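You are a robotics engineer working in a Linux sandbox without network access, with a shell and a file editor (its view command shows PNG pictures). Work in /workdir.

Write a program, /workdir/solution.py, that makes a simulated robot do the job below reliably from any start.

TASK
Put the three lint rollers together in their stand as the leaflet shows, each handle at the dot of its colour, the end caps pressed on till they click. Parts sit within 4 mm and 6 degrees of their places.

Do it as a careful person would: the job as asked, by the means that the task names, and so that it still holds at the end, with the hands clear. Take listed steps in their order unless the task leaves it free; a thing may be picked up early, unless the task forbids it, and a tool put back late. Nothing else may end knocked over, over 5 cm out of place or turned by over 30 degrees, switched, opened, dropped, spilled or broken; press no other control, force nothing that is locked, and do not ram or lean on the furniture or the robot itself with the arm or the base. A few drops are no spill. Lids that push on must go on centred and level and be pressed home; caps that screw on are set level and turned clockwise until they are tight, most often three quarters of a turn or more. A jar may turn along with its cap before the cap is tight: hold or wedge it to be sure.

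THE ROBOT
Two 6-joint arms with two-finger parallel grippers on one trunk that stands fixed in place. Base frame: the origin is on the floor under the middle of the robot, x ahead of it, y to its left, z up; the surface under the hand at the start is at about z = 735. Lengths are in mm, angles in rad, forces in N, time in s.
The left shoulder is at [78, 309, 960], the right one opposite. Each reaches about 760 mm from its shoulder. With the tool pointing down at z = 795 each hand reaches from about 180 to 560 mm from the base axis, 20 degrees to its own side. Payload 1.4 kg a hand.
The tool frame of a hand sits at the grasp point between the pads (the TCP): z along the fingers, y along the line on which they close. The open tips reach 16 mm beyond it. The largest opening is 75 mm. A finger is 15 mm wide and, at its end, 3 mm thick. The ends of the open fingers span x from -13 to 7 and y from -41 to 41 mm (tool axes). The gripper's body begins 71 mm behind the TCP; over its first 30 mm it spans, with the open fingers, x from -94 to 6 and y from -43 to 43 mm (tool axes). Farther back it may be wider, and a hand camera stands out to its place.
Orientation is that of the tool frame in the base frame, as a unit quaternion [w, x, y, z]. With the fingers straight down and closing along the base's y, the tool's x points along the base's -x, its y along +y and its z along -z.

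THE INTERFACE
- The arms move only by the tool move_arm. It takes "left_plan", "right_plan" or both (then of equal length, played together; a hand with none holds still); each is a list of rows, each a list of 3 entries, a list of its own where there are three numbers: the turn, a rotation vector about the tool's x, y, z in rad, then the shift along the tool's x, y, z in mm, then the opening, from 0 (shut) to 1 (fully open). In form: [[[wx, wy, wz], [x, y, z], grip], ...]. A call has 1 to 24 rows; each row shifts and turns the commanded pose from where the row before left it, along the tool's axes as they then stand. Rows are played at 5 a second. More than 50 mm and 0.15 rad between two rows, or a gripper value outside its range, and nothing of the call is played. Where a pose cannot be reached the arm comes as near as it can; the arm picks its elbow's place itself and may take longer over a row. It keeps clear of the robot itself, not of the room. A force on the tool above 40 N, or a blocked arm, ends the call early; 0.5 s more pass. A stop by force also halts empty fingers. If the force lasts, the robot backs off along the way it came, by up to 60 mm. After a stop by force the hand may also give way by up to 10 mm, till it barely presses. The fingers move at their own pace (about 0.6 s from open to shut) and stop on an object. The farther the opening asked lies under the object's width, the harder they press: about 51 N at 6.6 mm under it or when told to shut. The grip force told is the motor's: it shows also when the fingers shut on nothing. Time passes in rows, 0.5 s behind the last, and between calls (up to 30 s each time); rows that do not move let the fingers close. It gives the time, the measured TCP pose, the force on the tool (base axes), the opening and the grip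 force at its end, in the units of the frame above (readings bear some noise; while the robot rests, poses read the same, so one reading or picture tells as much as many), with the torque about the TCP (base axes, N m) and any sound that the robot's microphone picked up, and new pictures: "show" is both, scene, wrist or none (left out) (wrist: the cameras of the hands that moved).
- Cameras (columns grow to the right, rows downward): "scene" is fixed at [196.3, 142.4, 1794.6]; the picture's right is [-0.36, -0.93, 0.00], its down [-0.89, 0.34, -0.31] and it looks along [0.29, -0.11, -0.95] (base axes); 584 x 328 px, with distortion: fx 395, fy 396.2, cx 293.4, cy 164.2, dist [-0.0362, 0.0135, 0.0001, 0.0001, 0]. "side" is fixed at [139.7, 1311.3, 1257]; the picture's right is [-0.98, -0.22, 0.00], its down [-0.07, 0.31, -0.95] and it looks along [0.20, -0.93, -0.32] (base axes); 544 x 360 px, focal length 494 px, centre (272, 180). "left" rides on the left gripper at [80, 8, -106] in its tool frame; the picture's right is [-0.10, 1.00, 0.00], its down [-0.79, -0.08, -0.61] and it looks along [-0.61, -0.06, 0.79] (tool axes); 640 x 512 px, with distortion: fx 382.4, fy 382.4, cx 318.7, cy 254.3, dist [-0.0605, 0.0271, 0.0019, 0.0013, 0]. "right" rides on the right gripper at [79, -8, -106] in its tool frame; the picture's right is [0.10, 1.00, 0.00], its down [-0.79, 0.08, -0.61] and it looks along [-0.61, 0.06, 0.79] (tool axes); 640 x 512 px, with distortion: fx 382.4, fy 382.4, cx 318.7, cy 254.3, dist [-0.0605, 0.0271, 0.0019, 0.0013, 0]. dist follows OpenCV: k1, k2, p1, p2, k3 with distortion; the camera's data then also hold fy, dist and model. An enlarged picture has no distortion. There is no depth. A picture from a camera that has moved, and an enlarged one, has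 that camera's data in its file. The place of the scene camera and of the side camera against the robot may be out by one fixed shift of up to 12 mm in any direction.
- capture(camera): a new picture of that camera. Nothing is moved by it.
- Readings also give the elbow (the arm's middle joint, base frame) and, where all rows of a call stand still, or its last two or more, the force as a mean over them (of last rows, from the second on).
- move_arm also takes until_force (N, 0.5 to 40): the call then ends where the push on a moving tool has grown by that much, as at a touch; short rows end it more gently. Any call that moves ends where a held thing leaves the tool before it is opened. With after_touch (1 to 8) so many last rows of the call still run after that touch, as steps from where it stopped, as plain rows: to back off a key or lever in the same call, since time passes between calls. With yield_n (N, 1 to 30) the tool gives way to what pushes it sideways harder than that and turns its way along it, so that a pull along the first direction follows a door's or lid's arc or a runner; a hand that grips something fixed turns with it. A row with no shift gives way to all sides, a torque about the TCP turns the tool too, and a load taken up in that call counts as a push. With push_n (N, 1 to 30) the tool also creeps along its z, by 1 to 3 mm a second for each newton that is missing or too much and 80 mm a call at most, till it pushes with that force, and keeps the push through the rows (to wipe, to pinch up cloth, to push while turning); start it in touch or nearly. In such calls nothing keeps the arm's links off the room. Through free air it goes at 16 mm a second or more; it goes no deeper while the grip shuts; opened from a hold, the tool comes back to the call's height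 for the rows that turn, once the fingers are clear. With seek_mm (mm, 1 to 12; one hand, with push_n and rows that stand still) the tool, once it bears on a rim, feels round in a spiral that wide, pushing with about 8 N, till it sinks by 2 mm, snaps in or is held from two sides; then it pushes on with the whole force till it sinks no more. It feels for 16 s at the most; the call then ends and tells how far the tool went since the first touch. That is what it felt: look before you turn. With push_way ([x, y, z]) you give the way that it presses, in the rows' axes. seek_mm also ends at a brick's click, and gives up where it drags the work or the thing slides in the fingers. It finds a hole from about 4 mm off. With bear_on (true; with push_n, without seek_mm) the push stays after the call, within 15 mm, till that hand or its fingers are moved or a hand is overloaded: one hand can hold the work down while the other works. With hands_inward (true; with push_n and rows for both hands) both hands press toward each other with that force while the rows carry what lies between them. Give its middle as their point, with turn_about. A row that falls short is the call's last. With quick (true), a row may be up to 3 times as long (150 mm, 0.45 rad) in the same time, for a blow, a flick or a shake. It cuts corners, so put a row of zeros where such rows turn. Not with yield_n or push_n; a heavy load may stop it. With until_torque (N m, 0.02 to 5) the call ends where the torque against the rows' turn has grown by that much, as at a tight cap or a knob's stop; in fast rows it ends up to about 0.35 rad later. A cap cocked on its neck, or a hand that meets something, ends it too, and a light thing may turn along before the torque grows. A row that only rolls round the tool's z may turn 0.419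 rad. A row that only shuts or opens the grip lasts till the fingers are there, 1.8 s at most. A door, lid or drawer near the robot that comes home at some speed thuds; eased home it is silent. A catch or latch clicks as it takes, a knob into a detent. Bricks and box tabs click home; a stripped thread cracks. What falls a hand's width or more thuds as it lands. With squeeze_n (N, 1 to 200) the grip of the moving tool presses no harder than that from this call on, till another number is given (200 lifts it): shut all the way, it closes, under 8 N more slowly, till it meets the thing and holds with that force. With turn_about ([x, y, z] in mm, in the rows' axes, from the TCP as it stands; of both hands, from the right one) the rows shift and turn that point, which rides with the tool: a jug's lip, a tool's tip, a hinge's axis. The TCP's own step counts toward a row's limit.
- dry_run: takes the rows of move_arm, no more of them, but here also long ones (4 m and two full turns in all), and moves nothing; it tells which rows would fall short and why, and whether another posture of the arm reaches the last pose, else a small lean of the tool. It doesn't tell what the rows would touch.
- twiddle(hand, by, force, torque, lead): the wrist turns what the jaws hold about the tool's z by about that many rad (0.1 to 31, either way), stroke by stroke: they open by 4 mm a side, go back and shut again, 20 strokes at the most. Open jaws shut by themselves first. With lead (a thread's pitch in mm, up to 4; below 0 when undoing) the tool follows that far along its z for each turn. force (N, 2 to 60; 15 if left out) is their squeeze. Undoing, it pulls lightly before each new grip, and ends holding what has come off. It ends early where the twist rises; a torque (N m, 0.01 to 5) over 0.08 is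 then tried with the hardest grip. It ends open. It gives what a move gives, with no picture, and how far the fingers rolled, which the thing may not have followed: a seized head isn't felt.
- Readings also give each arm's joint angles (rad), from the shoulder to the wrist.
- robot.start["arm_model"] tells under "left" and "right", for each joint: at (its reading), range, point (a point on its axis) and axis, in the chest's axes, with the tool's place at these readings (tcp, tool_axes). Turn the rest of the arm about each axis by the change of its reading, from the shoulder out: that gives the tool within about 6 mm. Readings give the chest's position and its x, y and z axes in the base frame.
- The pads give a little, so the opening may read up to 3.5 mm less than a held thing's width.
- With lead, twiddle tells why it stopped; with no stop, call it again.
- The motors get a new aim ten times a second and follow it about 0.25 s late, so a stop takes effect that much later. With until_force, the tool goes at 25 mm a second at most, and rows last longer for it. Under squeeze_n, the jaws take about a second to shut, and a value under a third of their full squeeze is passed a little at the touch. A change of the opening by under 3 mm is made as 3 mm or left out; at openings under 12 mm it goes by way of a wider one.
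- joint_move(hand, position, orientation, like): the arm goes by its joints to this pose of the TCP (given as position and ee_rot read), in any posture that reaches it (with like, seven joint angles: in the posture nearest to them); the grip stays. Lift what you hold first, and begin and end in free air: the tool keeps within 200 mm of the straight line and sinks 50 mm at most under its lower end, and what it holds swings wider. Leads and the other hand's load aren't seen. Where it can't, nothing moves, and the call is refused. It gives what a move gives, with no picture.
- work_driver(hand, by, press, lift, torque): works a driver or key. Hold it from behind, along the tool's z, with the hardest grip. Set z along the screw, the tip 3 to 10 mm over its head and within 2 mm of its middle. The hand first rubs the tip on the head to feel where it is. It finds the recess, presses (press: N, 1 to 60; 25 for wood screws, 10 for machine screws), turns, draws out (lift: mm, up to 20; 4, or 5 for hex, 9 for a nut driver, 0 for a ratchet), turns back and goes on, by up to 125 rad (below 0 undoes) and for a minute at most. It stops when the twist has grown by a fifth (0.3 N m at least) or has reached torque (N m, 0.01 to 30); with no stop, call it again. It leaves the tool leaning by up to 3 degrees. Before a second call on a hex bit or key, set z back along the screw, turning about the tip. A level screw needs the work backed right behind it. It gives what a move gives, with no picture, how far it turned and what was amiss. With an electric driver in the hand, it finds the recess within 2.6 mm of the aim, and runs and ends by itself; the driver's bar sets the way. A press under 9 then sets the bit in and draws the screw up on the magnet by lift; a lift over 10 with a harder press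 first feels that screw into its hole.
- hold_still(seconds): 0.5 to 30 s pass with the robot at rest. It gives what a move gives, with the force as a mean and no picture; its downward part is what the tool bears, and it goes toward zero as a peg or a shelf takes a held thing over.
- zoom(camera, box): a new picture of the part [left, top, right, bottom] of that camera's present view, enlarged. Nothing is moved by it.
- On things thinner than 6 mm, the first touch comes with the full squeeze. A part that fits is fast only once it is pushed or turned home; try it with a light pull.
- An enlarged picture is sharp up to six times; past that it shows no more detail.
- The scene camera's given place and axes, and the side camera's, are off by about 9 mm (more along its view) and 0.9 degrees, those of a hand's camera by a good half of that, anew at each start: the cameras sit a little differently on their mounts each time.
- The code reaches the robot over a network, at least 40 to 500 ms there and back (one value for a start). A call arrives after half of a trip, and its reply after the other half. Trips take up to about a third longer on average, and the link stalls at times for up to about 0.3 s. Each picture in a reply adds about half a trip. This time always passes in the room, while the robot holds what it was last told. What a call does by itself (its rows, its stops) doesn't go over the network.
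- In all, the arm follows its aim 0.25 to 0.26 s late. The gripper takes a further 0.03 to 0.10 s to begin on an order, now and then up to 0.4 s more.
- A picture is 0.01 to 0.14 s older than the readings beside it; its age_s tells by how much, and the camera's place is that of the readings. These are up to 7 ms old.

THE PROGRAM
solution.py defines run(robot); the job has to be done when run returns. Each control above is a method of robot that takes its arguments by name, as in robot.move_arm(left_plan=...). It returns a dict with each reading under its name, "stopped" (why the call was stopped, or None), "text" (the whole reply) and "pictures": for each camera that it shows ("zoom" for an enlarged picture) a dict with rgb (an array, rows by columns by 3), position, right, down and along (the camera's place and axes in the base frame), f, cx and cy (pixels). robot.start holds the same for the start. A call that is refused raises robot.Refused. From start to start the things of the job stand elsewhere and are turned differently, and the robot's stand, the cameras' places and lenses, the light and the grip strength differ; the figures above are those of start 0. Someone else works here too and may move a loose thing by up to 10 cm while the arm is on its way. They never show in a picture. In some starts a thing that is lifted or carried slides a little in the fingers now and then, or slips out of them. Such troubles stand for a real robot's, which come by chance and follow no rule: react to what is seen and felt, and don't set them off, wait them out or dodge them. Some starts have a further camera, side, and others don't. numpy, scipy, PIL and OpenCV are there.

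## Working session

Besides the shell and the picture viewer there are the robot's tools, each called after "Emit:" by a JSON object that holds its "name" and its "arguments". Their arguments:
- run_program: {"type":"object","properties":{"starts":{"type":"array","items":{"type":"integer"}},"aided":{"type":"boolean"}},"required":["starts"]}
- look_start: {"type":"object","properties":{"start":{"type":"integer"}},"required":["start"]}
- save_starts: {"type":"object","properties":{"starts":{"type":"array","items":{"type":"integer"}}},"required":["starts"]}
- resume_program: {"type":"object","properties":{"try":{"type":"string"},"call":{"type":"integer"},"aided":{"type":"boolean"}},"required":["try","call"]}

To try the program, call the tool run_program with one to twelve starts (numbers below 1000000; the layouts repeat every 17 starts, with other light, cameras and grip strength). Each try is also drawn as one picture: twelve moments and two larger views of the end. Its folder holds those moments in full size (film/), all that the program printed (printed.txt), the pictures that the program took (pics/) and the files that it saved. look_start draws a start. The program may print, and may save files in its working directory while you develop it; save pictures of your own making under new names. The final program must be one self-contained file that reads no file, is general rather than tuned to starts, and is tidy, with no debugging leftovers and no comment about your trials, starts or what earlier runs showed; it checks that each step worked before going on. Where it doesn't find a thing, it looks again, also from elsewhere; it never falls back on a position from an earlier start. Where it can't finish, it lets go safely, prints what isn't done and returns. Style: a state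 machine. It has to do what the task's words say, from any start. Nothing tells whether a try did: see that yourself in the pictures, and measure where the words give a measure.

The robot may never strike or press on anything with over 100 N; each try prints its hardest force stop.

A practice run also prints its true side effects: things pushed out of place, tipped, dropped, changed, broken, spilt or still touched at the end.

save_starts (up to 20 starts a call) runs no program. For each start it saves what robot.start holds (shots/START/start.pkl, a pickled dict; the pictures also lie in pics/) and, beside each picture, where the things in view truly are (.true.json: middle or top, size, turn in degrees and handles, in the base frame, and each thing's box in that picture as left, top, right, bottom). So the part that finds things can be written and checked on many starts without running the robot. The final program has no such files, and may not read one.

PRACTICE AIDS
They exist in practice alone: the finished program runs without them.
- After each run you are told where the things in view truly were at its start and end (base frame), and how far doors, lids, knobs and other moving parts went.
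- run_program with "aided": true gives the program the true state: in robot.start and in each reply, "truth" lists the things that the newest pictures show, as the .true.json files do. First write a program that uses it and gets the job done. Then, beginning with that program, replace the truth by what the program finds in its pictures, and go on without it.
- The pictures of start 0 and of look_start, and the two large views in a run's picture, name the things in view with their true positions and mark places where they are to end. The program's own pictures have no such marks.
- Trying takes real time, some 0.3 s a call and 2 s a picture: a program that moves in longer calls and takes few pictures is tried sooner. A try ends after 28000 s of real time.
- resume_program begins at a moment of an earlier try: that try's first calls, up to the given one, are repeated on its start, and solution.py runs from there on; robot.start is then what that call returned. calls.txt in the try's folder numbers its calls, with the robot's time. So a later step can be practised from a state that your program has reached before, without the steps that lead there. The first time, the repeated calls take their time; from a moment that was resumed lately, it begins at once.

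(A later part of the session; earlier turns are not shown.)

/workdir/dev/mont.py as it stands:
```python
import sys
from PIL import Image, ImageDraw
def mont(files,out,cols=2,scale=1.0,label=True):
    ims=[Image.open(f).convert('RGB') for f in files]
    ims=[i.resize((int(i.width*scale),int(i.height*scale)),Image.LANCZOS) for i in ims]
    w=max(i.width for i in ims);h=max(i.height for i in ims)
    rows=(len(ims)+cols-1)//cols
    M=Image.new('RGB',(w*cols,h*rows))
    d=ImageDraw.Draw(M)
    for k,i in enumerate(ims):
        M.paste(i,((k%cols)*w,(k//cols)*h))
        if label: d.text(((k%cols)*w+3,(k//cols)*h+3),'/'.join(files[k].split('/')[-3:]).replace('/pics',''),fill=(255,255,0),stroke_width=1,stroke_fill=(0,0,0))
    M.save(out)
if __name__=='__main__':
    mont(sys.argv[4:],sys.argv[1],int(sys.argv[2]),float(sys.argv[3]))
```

View /workdir/tmp/m.png

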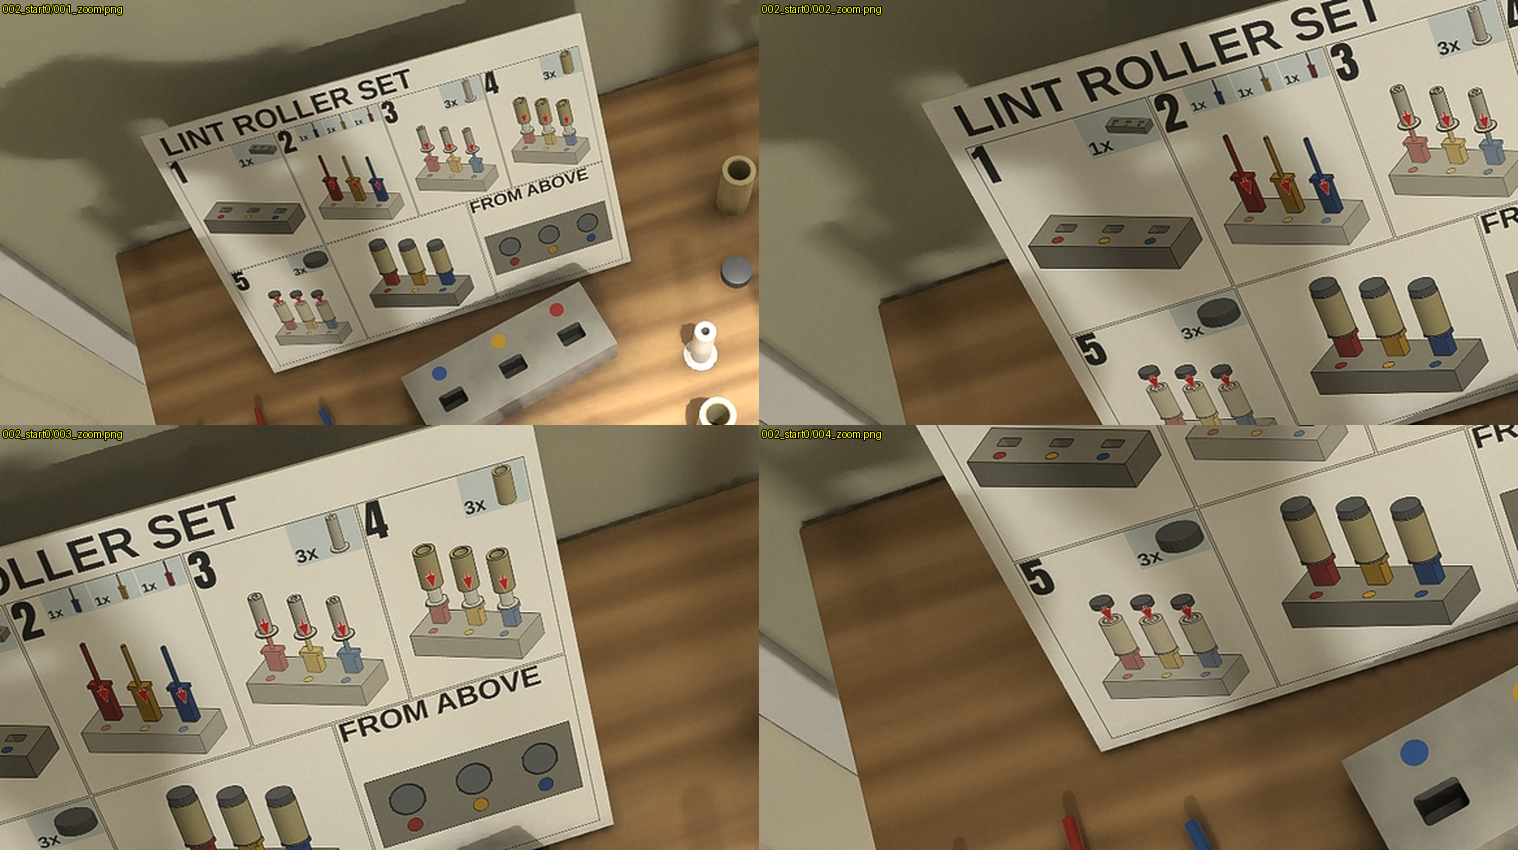

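View /workdir/tmp/m2.png

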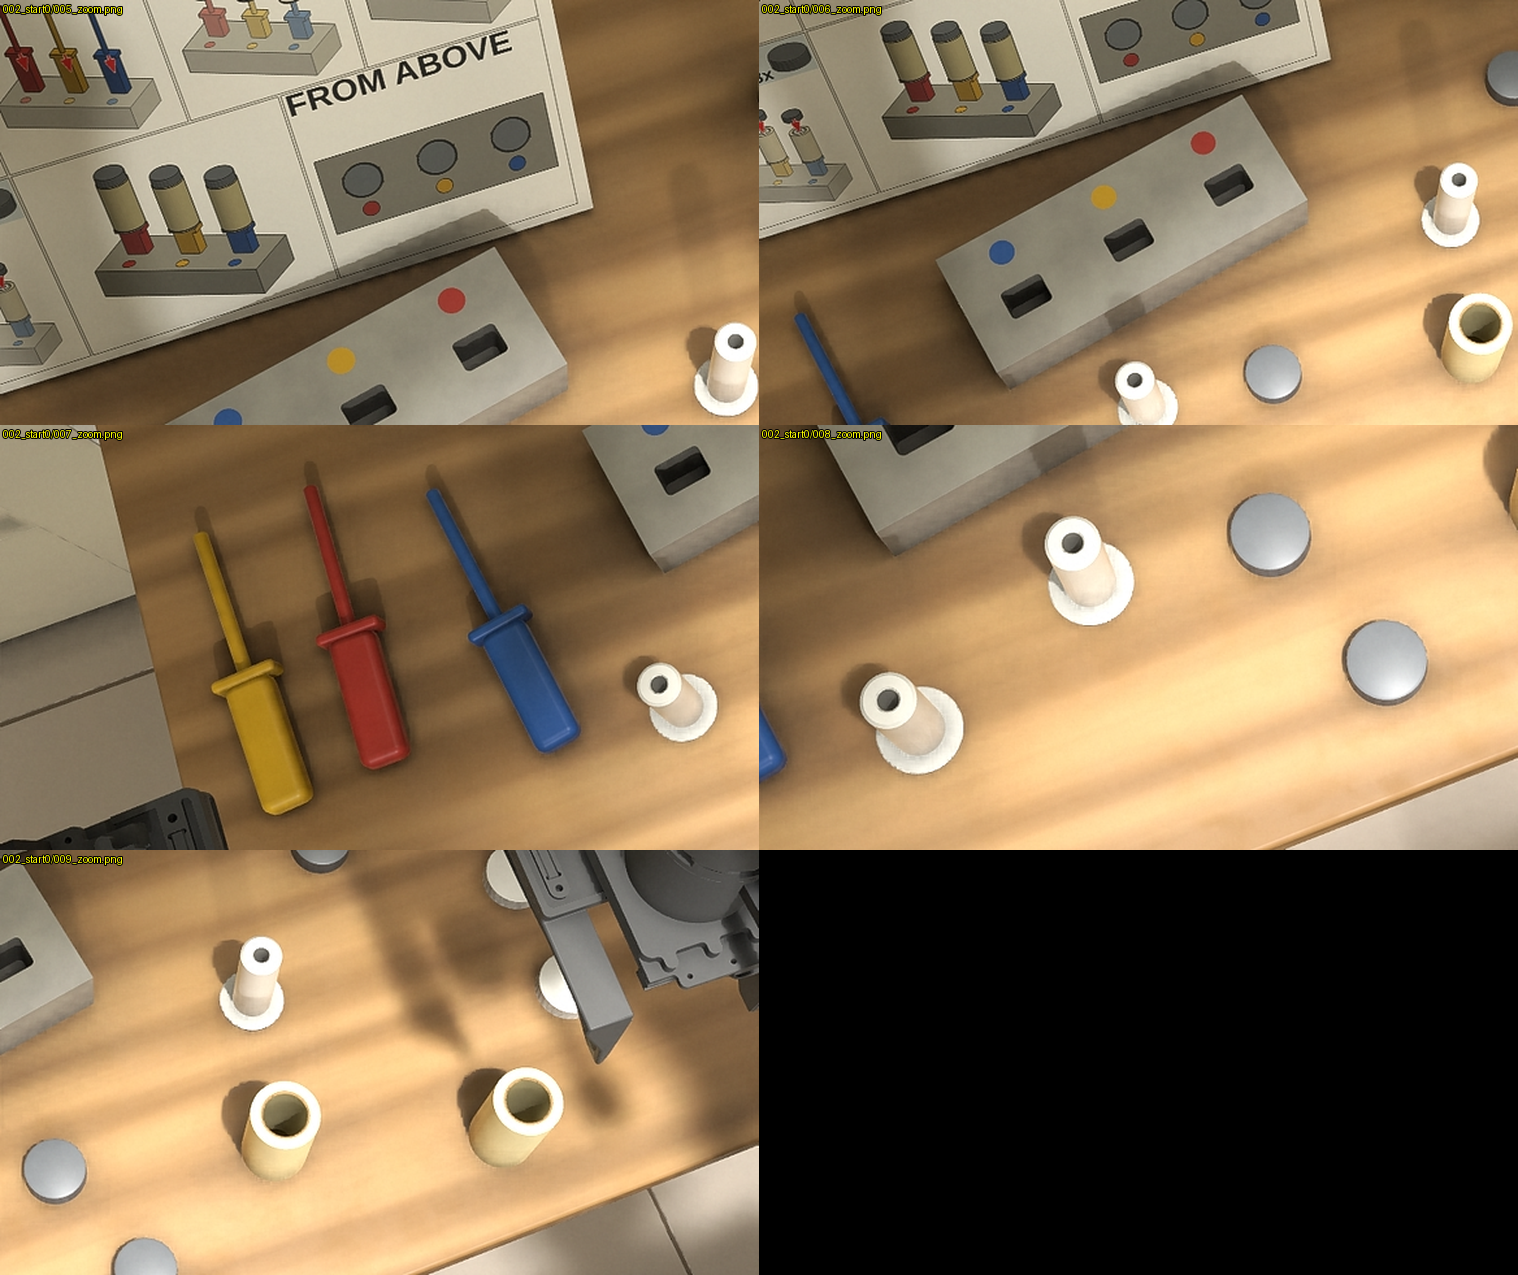

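```bash
cd /workdir; python3 dev/mont.py tmp/m.png 3 1.0 $(for i in 0 1 2 3 4 5 6 7 8; do echo shots/$i/pics/000_scene.png; done);  python3 dev/mont.py tmp/m2.png 3 1.0 $(for i in 9 10 11 12 13 14 15 16; do echo shots/$i/pics/000_scene.png; done)
cat > dev/lst.py <<'EOF'
import json,pickle,glob,sys
for s in map(int,sys.argv[1:]):
    st=pickle.load(open(f'shots/{s}/start.pkl','rb'))
    seen={}
    for f in glob.glob(f'shots/{s}/pics/*.true.json'):
        for t in json.load(open(f))['things']:
            seen[(t['name'],tuple(t['centre']))]=t
    print('START',s,list(st['pictures']),st['left_position'],st['right_position'],st['chest position'],st['pictures']['scene']['position'])
    out={}
    for k,t in sorted(seen.items()):
        if 'roller' in t['name'] or 'refill' in t['name']:
            out.setdefault(t['name']+str([int(v) for v in t['size']])+f" z{int(t['foot_top_z'][0])}",[]).append(f"({int(t['centre'][0])},{int(t['centre'][1])})"+(f"y{int(t['yaw'])}t{t['tilt']}" if 'handle' in t['name'] or 'stand' in t['name'] or t['tilt'] else ''))
        else: out.setdefault('other',[]).append(f"{t['name']}({int(t['centre'][0])},{int(t['centre'][1])})")
    for k,v in out.items(): print('   ',k,' '.join(v))
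EOF
python3 dev/lst.py $(seq 0 16)
```

```text
START 0 ['scene', 'right', 'left', 'side'] [275.9, 442.2, 1011.1] [338.9, -204.2, 969.2] [0.1, 0.0, 960.3] [ 196.3  142.4 1794.6]
    blue roller handle[36, 18, 170] z735 (489,329)y-80t90
    other bottle cap(425,-320) pot lid(425,-250) pot lid(500,-250)
    red roller handle[36, 18, 170] z735 (515,408)y-90t90
    roller end cap[36, 36, 13] z735 (356,47) (428,74) (562,-148)
    roller spool[38, 38, 79] z735 (403,247) (437,156) (485,-71)
    roller stand[220, 84, 46] z735 (540,132)y100t0
    sticky refill[38, 38, 75] z735 (356,-175) (397,-49) (651,-181)
    yellow roller handle[36, 18, 170] z735 (511,469)y-86t90
START 1 ['scene', 'right', 'left', 'side'] [249.2, 476.2, 1002.8] [310.9, -120.8, 999.5] [-0.3, 0.2, 960.2] [ 111.7  165.7 1783.7]
    blue roller handle[36, 18, 170] z735 (401,398)y-92t90
    other bottle cap(325,-270) pot lid(325,-200) pot lid(400,-200)
    red roller handle[36, 18, 170] z735 (489,460)y-90t90
    roller end cap[36, 36, 13] z735 (260,11) (380,3) (398,-104)
    roller spool[38, 38, 79] z735 (265,407) (426,74) (483,261)
    roller stand[220, 84, 46] z735 (373,239)y107t0
    sticky refill[38, 38, 75] z735 (241,-60) (482,-4) (519,-129)
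    yellow roller handle[36, 18, 170] z735 (374,517)y-94t90
START 2 ['scene', 'right', 'left', 'side'] [277.5, 434.7, 999.5] [333.0, -211.5, 968.1] [-0.1, -0.0, 960.0] [ 155.2  167.3 1718.1]
    blue roller handle[36, 18, 170] z735 (528,278)y-94t90
    other bottle cap(425,-370) pot lid(425,-300) pot lid(500,-300)
    red roller handle[36, 18, 170] z735 (497,352)y-92t90
    roller end cap[36, 36, 13] z735 (379,-228) (456,-93) (477,-17)
    roller spool[38, 38, 79] z735 (387,59) (427,141) (595,-44)
    roller stand[220, 84, 46] z735 (557,119)y-89t0
    sticky refill[38, 38, 75] z735 (368,-54) (479,-183) (537,-119)
    yellow roller handle[36, 18, 170] z735 (507,415)y-95t90
START 3 ['scene', 'right', 'left', 'side'] [294.1, 158.3, 1019.8] [260.9, -77.0, 1002.3] [0.1, -0.0, 960.2] [ 436.2  130.2 1795. ]
    blue roller handle[36, 18, 170] z735 (477,387)y-87t90
    other bottle cap(375,-270) pot lid(375,-200) pot lid(450,-200)
    red roller handle[36, 18, 170] z735 (476,458)y-91t90
    roller end cap[36, 36, 13] z735 (312,72) (359,-53) (399,143)
    roller spool[38, 38, 79] z735 (311,189) (399,320) (559,260)
    roller stand[220, 84, 46] z735 (485,210)y-90t0
    sticky refill[38, 38, 75] z735 (395,226) (438,-96) (611,-146)
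    yellow roller handle[36, 18, 170] z735 (477,524)y-91t90
START 4 ['scene', 'right', 'left', 'side'] [298.0, 151.5, 1011.4] [313.5, -114.8, 969.5] [-0.1, 0.1, 960.0] [ 455.   156.7 1720. ]
    blue roller handle[36, 18, 170] z735 (468,395)y-91t90
    other bottle cap(375,-270) pot lid(375,-200) pot lid(450,-200)
    red roller handle[36, 18, 170] z735 (496,460)y-93t90
    roller end cap[36, 36, 13] z735 (332,58) (389,-75) (456,108)
    roller spool[38, 38, 79] z735 (297,-14) (302,287) (321,405)
    roller stand[220, 84, 46] z735 (460,251)y43t0
    sticky refill[38, 38, 75] z735 (452,18) (479,-69) (536,0)
    yellow roller handle[36, 18, 170] z735 (487,518)y-93t90
START 5 ['scene', 'right', 'left', 'side'] [278.4, 188.1, 1022.6] [268.3, -60.0, 968.5] [-0.2, 0.0, 960.0] [ 532.8  398.  2044.9]
    blue roller handle[36, 18, 170] z735 (319,376)y-93t90
    other conditioner bottle(430,-190) pot lid(275,-200) pot lid(350,-200)
    red roller handle[36, 18, 170] z735 (341,451)y-90t90
    roller end cap[36, 36, 13] z735 (233,38) (237,-138) (307,109)
    roller spool[38, 38, 79] z735 (194,484) (238,208) (422,-1)
    roller stand[220, 84, 46] z735 (399,223)y-90t0
    sticky refill[38, 38, 75] z735 (290,278) (332,38) (446,-72)
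    yellow roller handle[36, 18, 170] z735 (322,521)y-95t90
START 6 ['scene', 'right', 'left', 'side'] [298.1, 311.7, 967.2] [273.4, 30.2, 968.1] [-0.2, -0.1, 960.0] [ 548.9  300.  2085.3]
    blue roller handle[36, 18, 170] z735 (385,457)y-90t90
    other conditioner bottle(480,-140) pot lid(325,-150) pot lid(400,-150)
    red roller handle[36, 18, 170] z735 (410,512)y-88t90
    roller end cap[36, 36, 13] z735 (289,70) (355,261) (462,3)
    roller spool[38, 38, 79] z735 (243,424) (269,319) (315,-86)
    roller stand[220, 84, 46] z735 (465,294)y-79t0
    sticky refill[38, 38, 75] z735 (268,178) (363,127) (455,83)
    yellow roller handle[36, 18, 170] z735 (418,571)y-88t90
START 7 ['scene', 'right', 'left', 'side'] [309.4, 124.0, 968.3] [316.0, -112.0, 991.4] [0.1, -0.1, 960.0] [  38.2   59.1 2086.8]
    blue roller handle[36, 18, 170] z735 (510,346)y-89t90
    other bottle cap(425,-320) pot lid(425,-250) pot lid(500,-250)
    red roller handle[36, 18, 170] z735 (480,407)y-91t90
    roller end cap[36, 36, 13] z735 (351,-165) (383,41) (468,39)
    roller spool[38, 38, 79] z735 (357,-97) (382,340) (448,131)
    roller stand[220, 84, 46] z735 (557,195)y-82t0
    sticky refill[38, 38, 75] z735 (358,126) (440,-38) (733,-119)
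    yellow roller handle[36, 18, 170] z735 (527,472)y-97t90
START 8 ['scene', 'right', 'left', 'side'] [293.6, 147.3, 969.8] [305.3, -134.2, 969.2] [-0.2, -0.1, 960.0] [ 648.    61.9 1714.7]
    blue roller handle[36, 18, 170] z735 (457,295)y-92t90
    other bottle cap(375,-370) pot lid(375,-300) pot lid(450,-300)
    red roller handle[36, 18, 170] z735 (476,358)y-92t90
    roller end cap[36, 36, 13] z735 (297,-243) (383,-85) (421,-199)
    roller spool[38, 38, 79] z735 (309,314) (312,58) (319,-148)
    roller stand[220, 84, 46] z735 (480,133)y-96t0
    sticky refill[38, 38, 75] z735 (378,125) (493,-165) (517,-81)
    yellow roller handle[36, 18, 170] z735 (482,424)y-90t90
START 9 ['scene', 'right', 'left', 'side'] [286.6, 169.5, 1019.2] [308.6, -125.7, 967.9] [-0.0, 0.1, 960.2] [ 574.   169.3 1711.8]
    blue roller handle[36, 18, 170] z735 (328,395)y-88t90
    other bottle cap(325,-270) pot lid(325,-200) pot lid(400,-200)
    red roller handle[36, 18, 170] z735 (364,452)y-92t90
    roller end cap[36, 36, 13] z735 (248,91) (261,-56) (379,-68)
    roller spool[38, 38, 79] z735 (243,12) (276,213) (318,104)
    roller stand[220, 84, 46] z735 (443,200)y-114t0
    sticky refill[38, 38, 75] z735 (409,13) (416,-137) (479,20)
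    yellow roller handle[36, 18, 170] z735 (386,512)y-92t90
START 10 ['scene', 'right', 'left', 'side'] [342.0, 194.8, 968.1] [262.3, -82.1, 999.7] [0.0, 0.0, 960.0] [ 643.5   20.4 2073.3]
    blue roller handle[36, 18, 170] z735 (480,379)y-91t90
    other bottle cap(375,-270) pot lid(375,-200) pot lid(450,-200)
    red roller handle[36, 18, 170] z735 (458,456)y-93t90
    roller end cap[36, 36, 13] z735 (319,143) (355,-47) (384,91)
    roller spool[38, 38, 79] z735 (301,476) (305,213) (309,345)
    roller stand[220, 84, 46] z735 (503,205)y-73t0
    sticky refill[38, 38, 75] z735 (322,-128) (444,-70) (552,36)
    yellow roller handle[36, 18, 170] z735 (482,521)y-90t90
START 11 ['scene', 'right', 'left', 'side'] [292.4, 160.7, 1017.7] [313.6, -115.6, 990.6] [0.2, -0.0, 960.1] [ 546.9 -137.9 2065. ]
    blue roller handle[36, 18, 170] z735 (360,346)y-89t90
    other conditioner bottle(430,-240) pot lid(275,-250) pot lid(350,-250)
    red roller handle[36, 18, 170] z735 (333,407)y-94t90
    roller end cap[36, 36, 13] z735 (199,-252) (294,121) (303,44)
    roller spool[38, 38, 79] z735 (218,223) (260,-133) (306,193)
    roller stand[220, 84, 46] z735 (394,169)y-86t0
    sticky refill[38, 38, 75] z735 (226,146) (338,-23) (470,-145)
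    yellow roller handle[36, 18, 170] z735 (360,469)y-93t90
START 12 ['scene', 'right', 'left', 'side'] [342.4, 195.6, 967.6] [321.1, -100.6, 968.7] [0.1, -0.0, 960.3] [ 500.8  260.3 2062.8]
    blue roller handle[36, 18, 170] z735 (347,391)y-92t90
    other conditioner bottle(430,-190) pot lid(275,-200) pot lid(350,-200)
    red roller handle[36, 18, 170] z735 (355,457)y-87t90
    roller end cap[36, 36, 13] z735 (204,-103) (268,-36) (297,78)
    roller spool[38, 38, 79] z735 (218,487) (220,330) (289,278)
    roller stand[220, 84, 46] z735 (411,230)y-101t0
    sticky refill[38, 38, 75] z735 (346,-94) (346,-8) (452,-31)
    yellow roller handle[36, 18, 170] z735 (360,519)y-93t90
START 13 ['scene', 'right', 'left', 'side'] [341.9, 194.7, 971.3] [270.8, -33.6, 969.4] [-0.2, -0.0, 960.1] [ 102.9  401.3 2093.1]
    blue roller handle[36, 18, 170] z735 (347,393)y-88t90
    other conditioner bottle(430,-190) pot lid(275,-200) pot lid(350,-200)
    red roller handle[36, 18, 170] z735 (325,461)y-92t90
    roller end cap[36, 36, 13] z735 (197,-13) (232,51) (327,-2)
    roller spool[38, 38, 79] z735 (242,158) (261,282) (388,70)
    roller stand[220, 84, 46] z735 (393,241)y-81t0
    sticky refill[38, 38, 75] z735 (314,81) (439,-75) (563,-72)
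    yellow roller handle[36, 18, 170] z735 (360,519)y-93t90
START 14 ['scene', 'right', 'left', 'side'] [261.2, 88.6, 1004.0] [338.5, -202.1, 968.2] [0.2, 0.0, 959.9] [ 514.4  345.1 1675.2]
    blue roller handle[36, 18, 170] z735 (373,283)y-90t90
    other conditioner bottle(430,-290) pot lid(275,-300) pot lid(350,-300)
    red roller handle[36, 18, 170] z735 (372,357)y-95t90
    roller end cap[36, 36, 13] z735 (186,-10) (318,-228) (329,-50)
    roller spool[38, 38, 79] z735 (207,309) (227,118) (290,193)
    roller stand[220, 84, 46] z735 (393,132)y-91t0
    sticky refill[38, 38, 75] z735 (288,111) (393,-124) (521,-160)
    yellow roller handle[36, 18, 170] z735 (334,421)y-89t90
START 15 ['scene', 'right', 'left', 'side'] [249.0, 110.2, 1026.9] [308.3, -121.7, 969.9] [-0.0, -0.0, 960.0] [ 521.7  331.9 1698.2]
    blue roller handle[36, 18, 170] z735 (491,348)y-89t90
    other bottle cap(375,-320) pot lid(375,-250) pot lid(450,-250)
    red roller handle[36, 18, 170] z735 (460,412)y-88t90
    roller end cap[36, 36, 13] z735 (326,-168) (327,29) (516,3)
    roller spool[38, 38, 79] z735 (330,122) (342,289) (452,-72)
    roller stand[220, 84, 46] z735 (479,189)y-127t0
    sticky refill[38, 38, 75] z735 (293,-76) (439,-158) (540,-95)
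    yellow roller handle[36, 18, 170] z735 (428,474)y-95t90
START 16 ['scene', 'right', 'left', 'side'] [356.3, 249.6, 968.7] [268.5, -56.1, 968.8] [0.0, 0.1, 959.9] [ 304.6 -153.8 1677.3]
    blue roller handle[36, 18, 170] z735 (349,341)y-95t90
    lint roller leaflet[420, 193, 265] z735 (591,160)
    other pot lid(275,-250) pot lid(350,-250)
    red roller handle[36, 18, 170] z735 (370,405)y-86t90
    roller end cap[36, 36, 13] z735 (212,41) (286,-144) (293,-5)
    roller spool[38, 38, 79] z735 (201,351) (401,-5) (448,83)
    roller stand[220, 84, 46] z735 (351,170)y85t0
    sticky refill[38, 38, 75] z735 (230,152) (259,272) (404,-138)
    yellow roller handle[36, 18, 170] z735 (360,469)y-93t90
```

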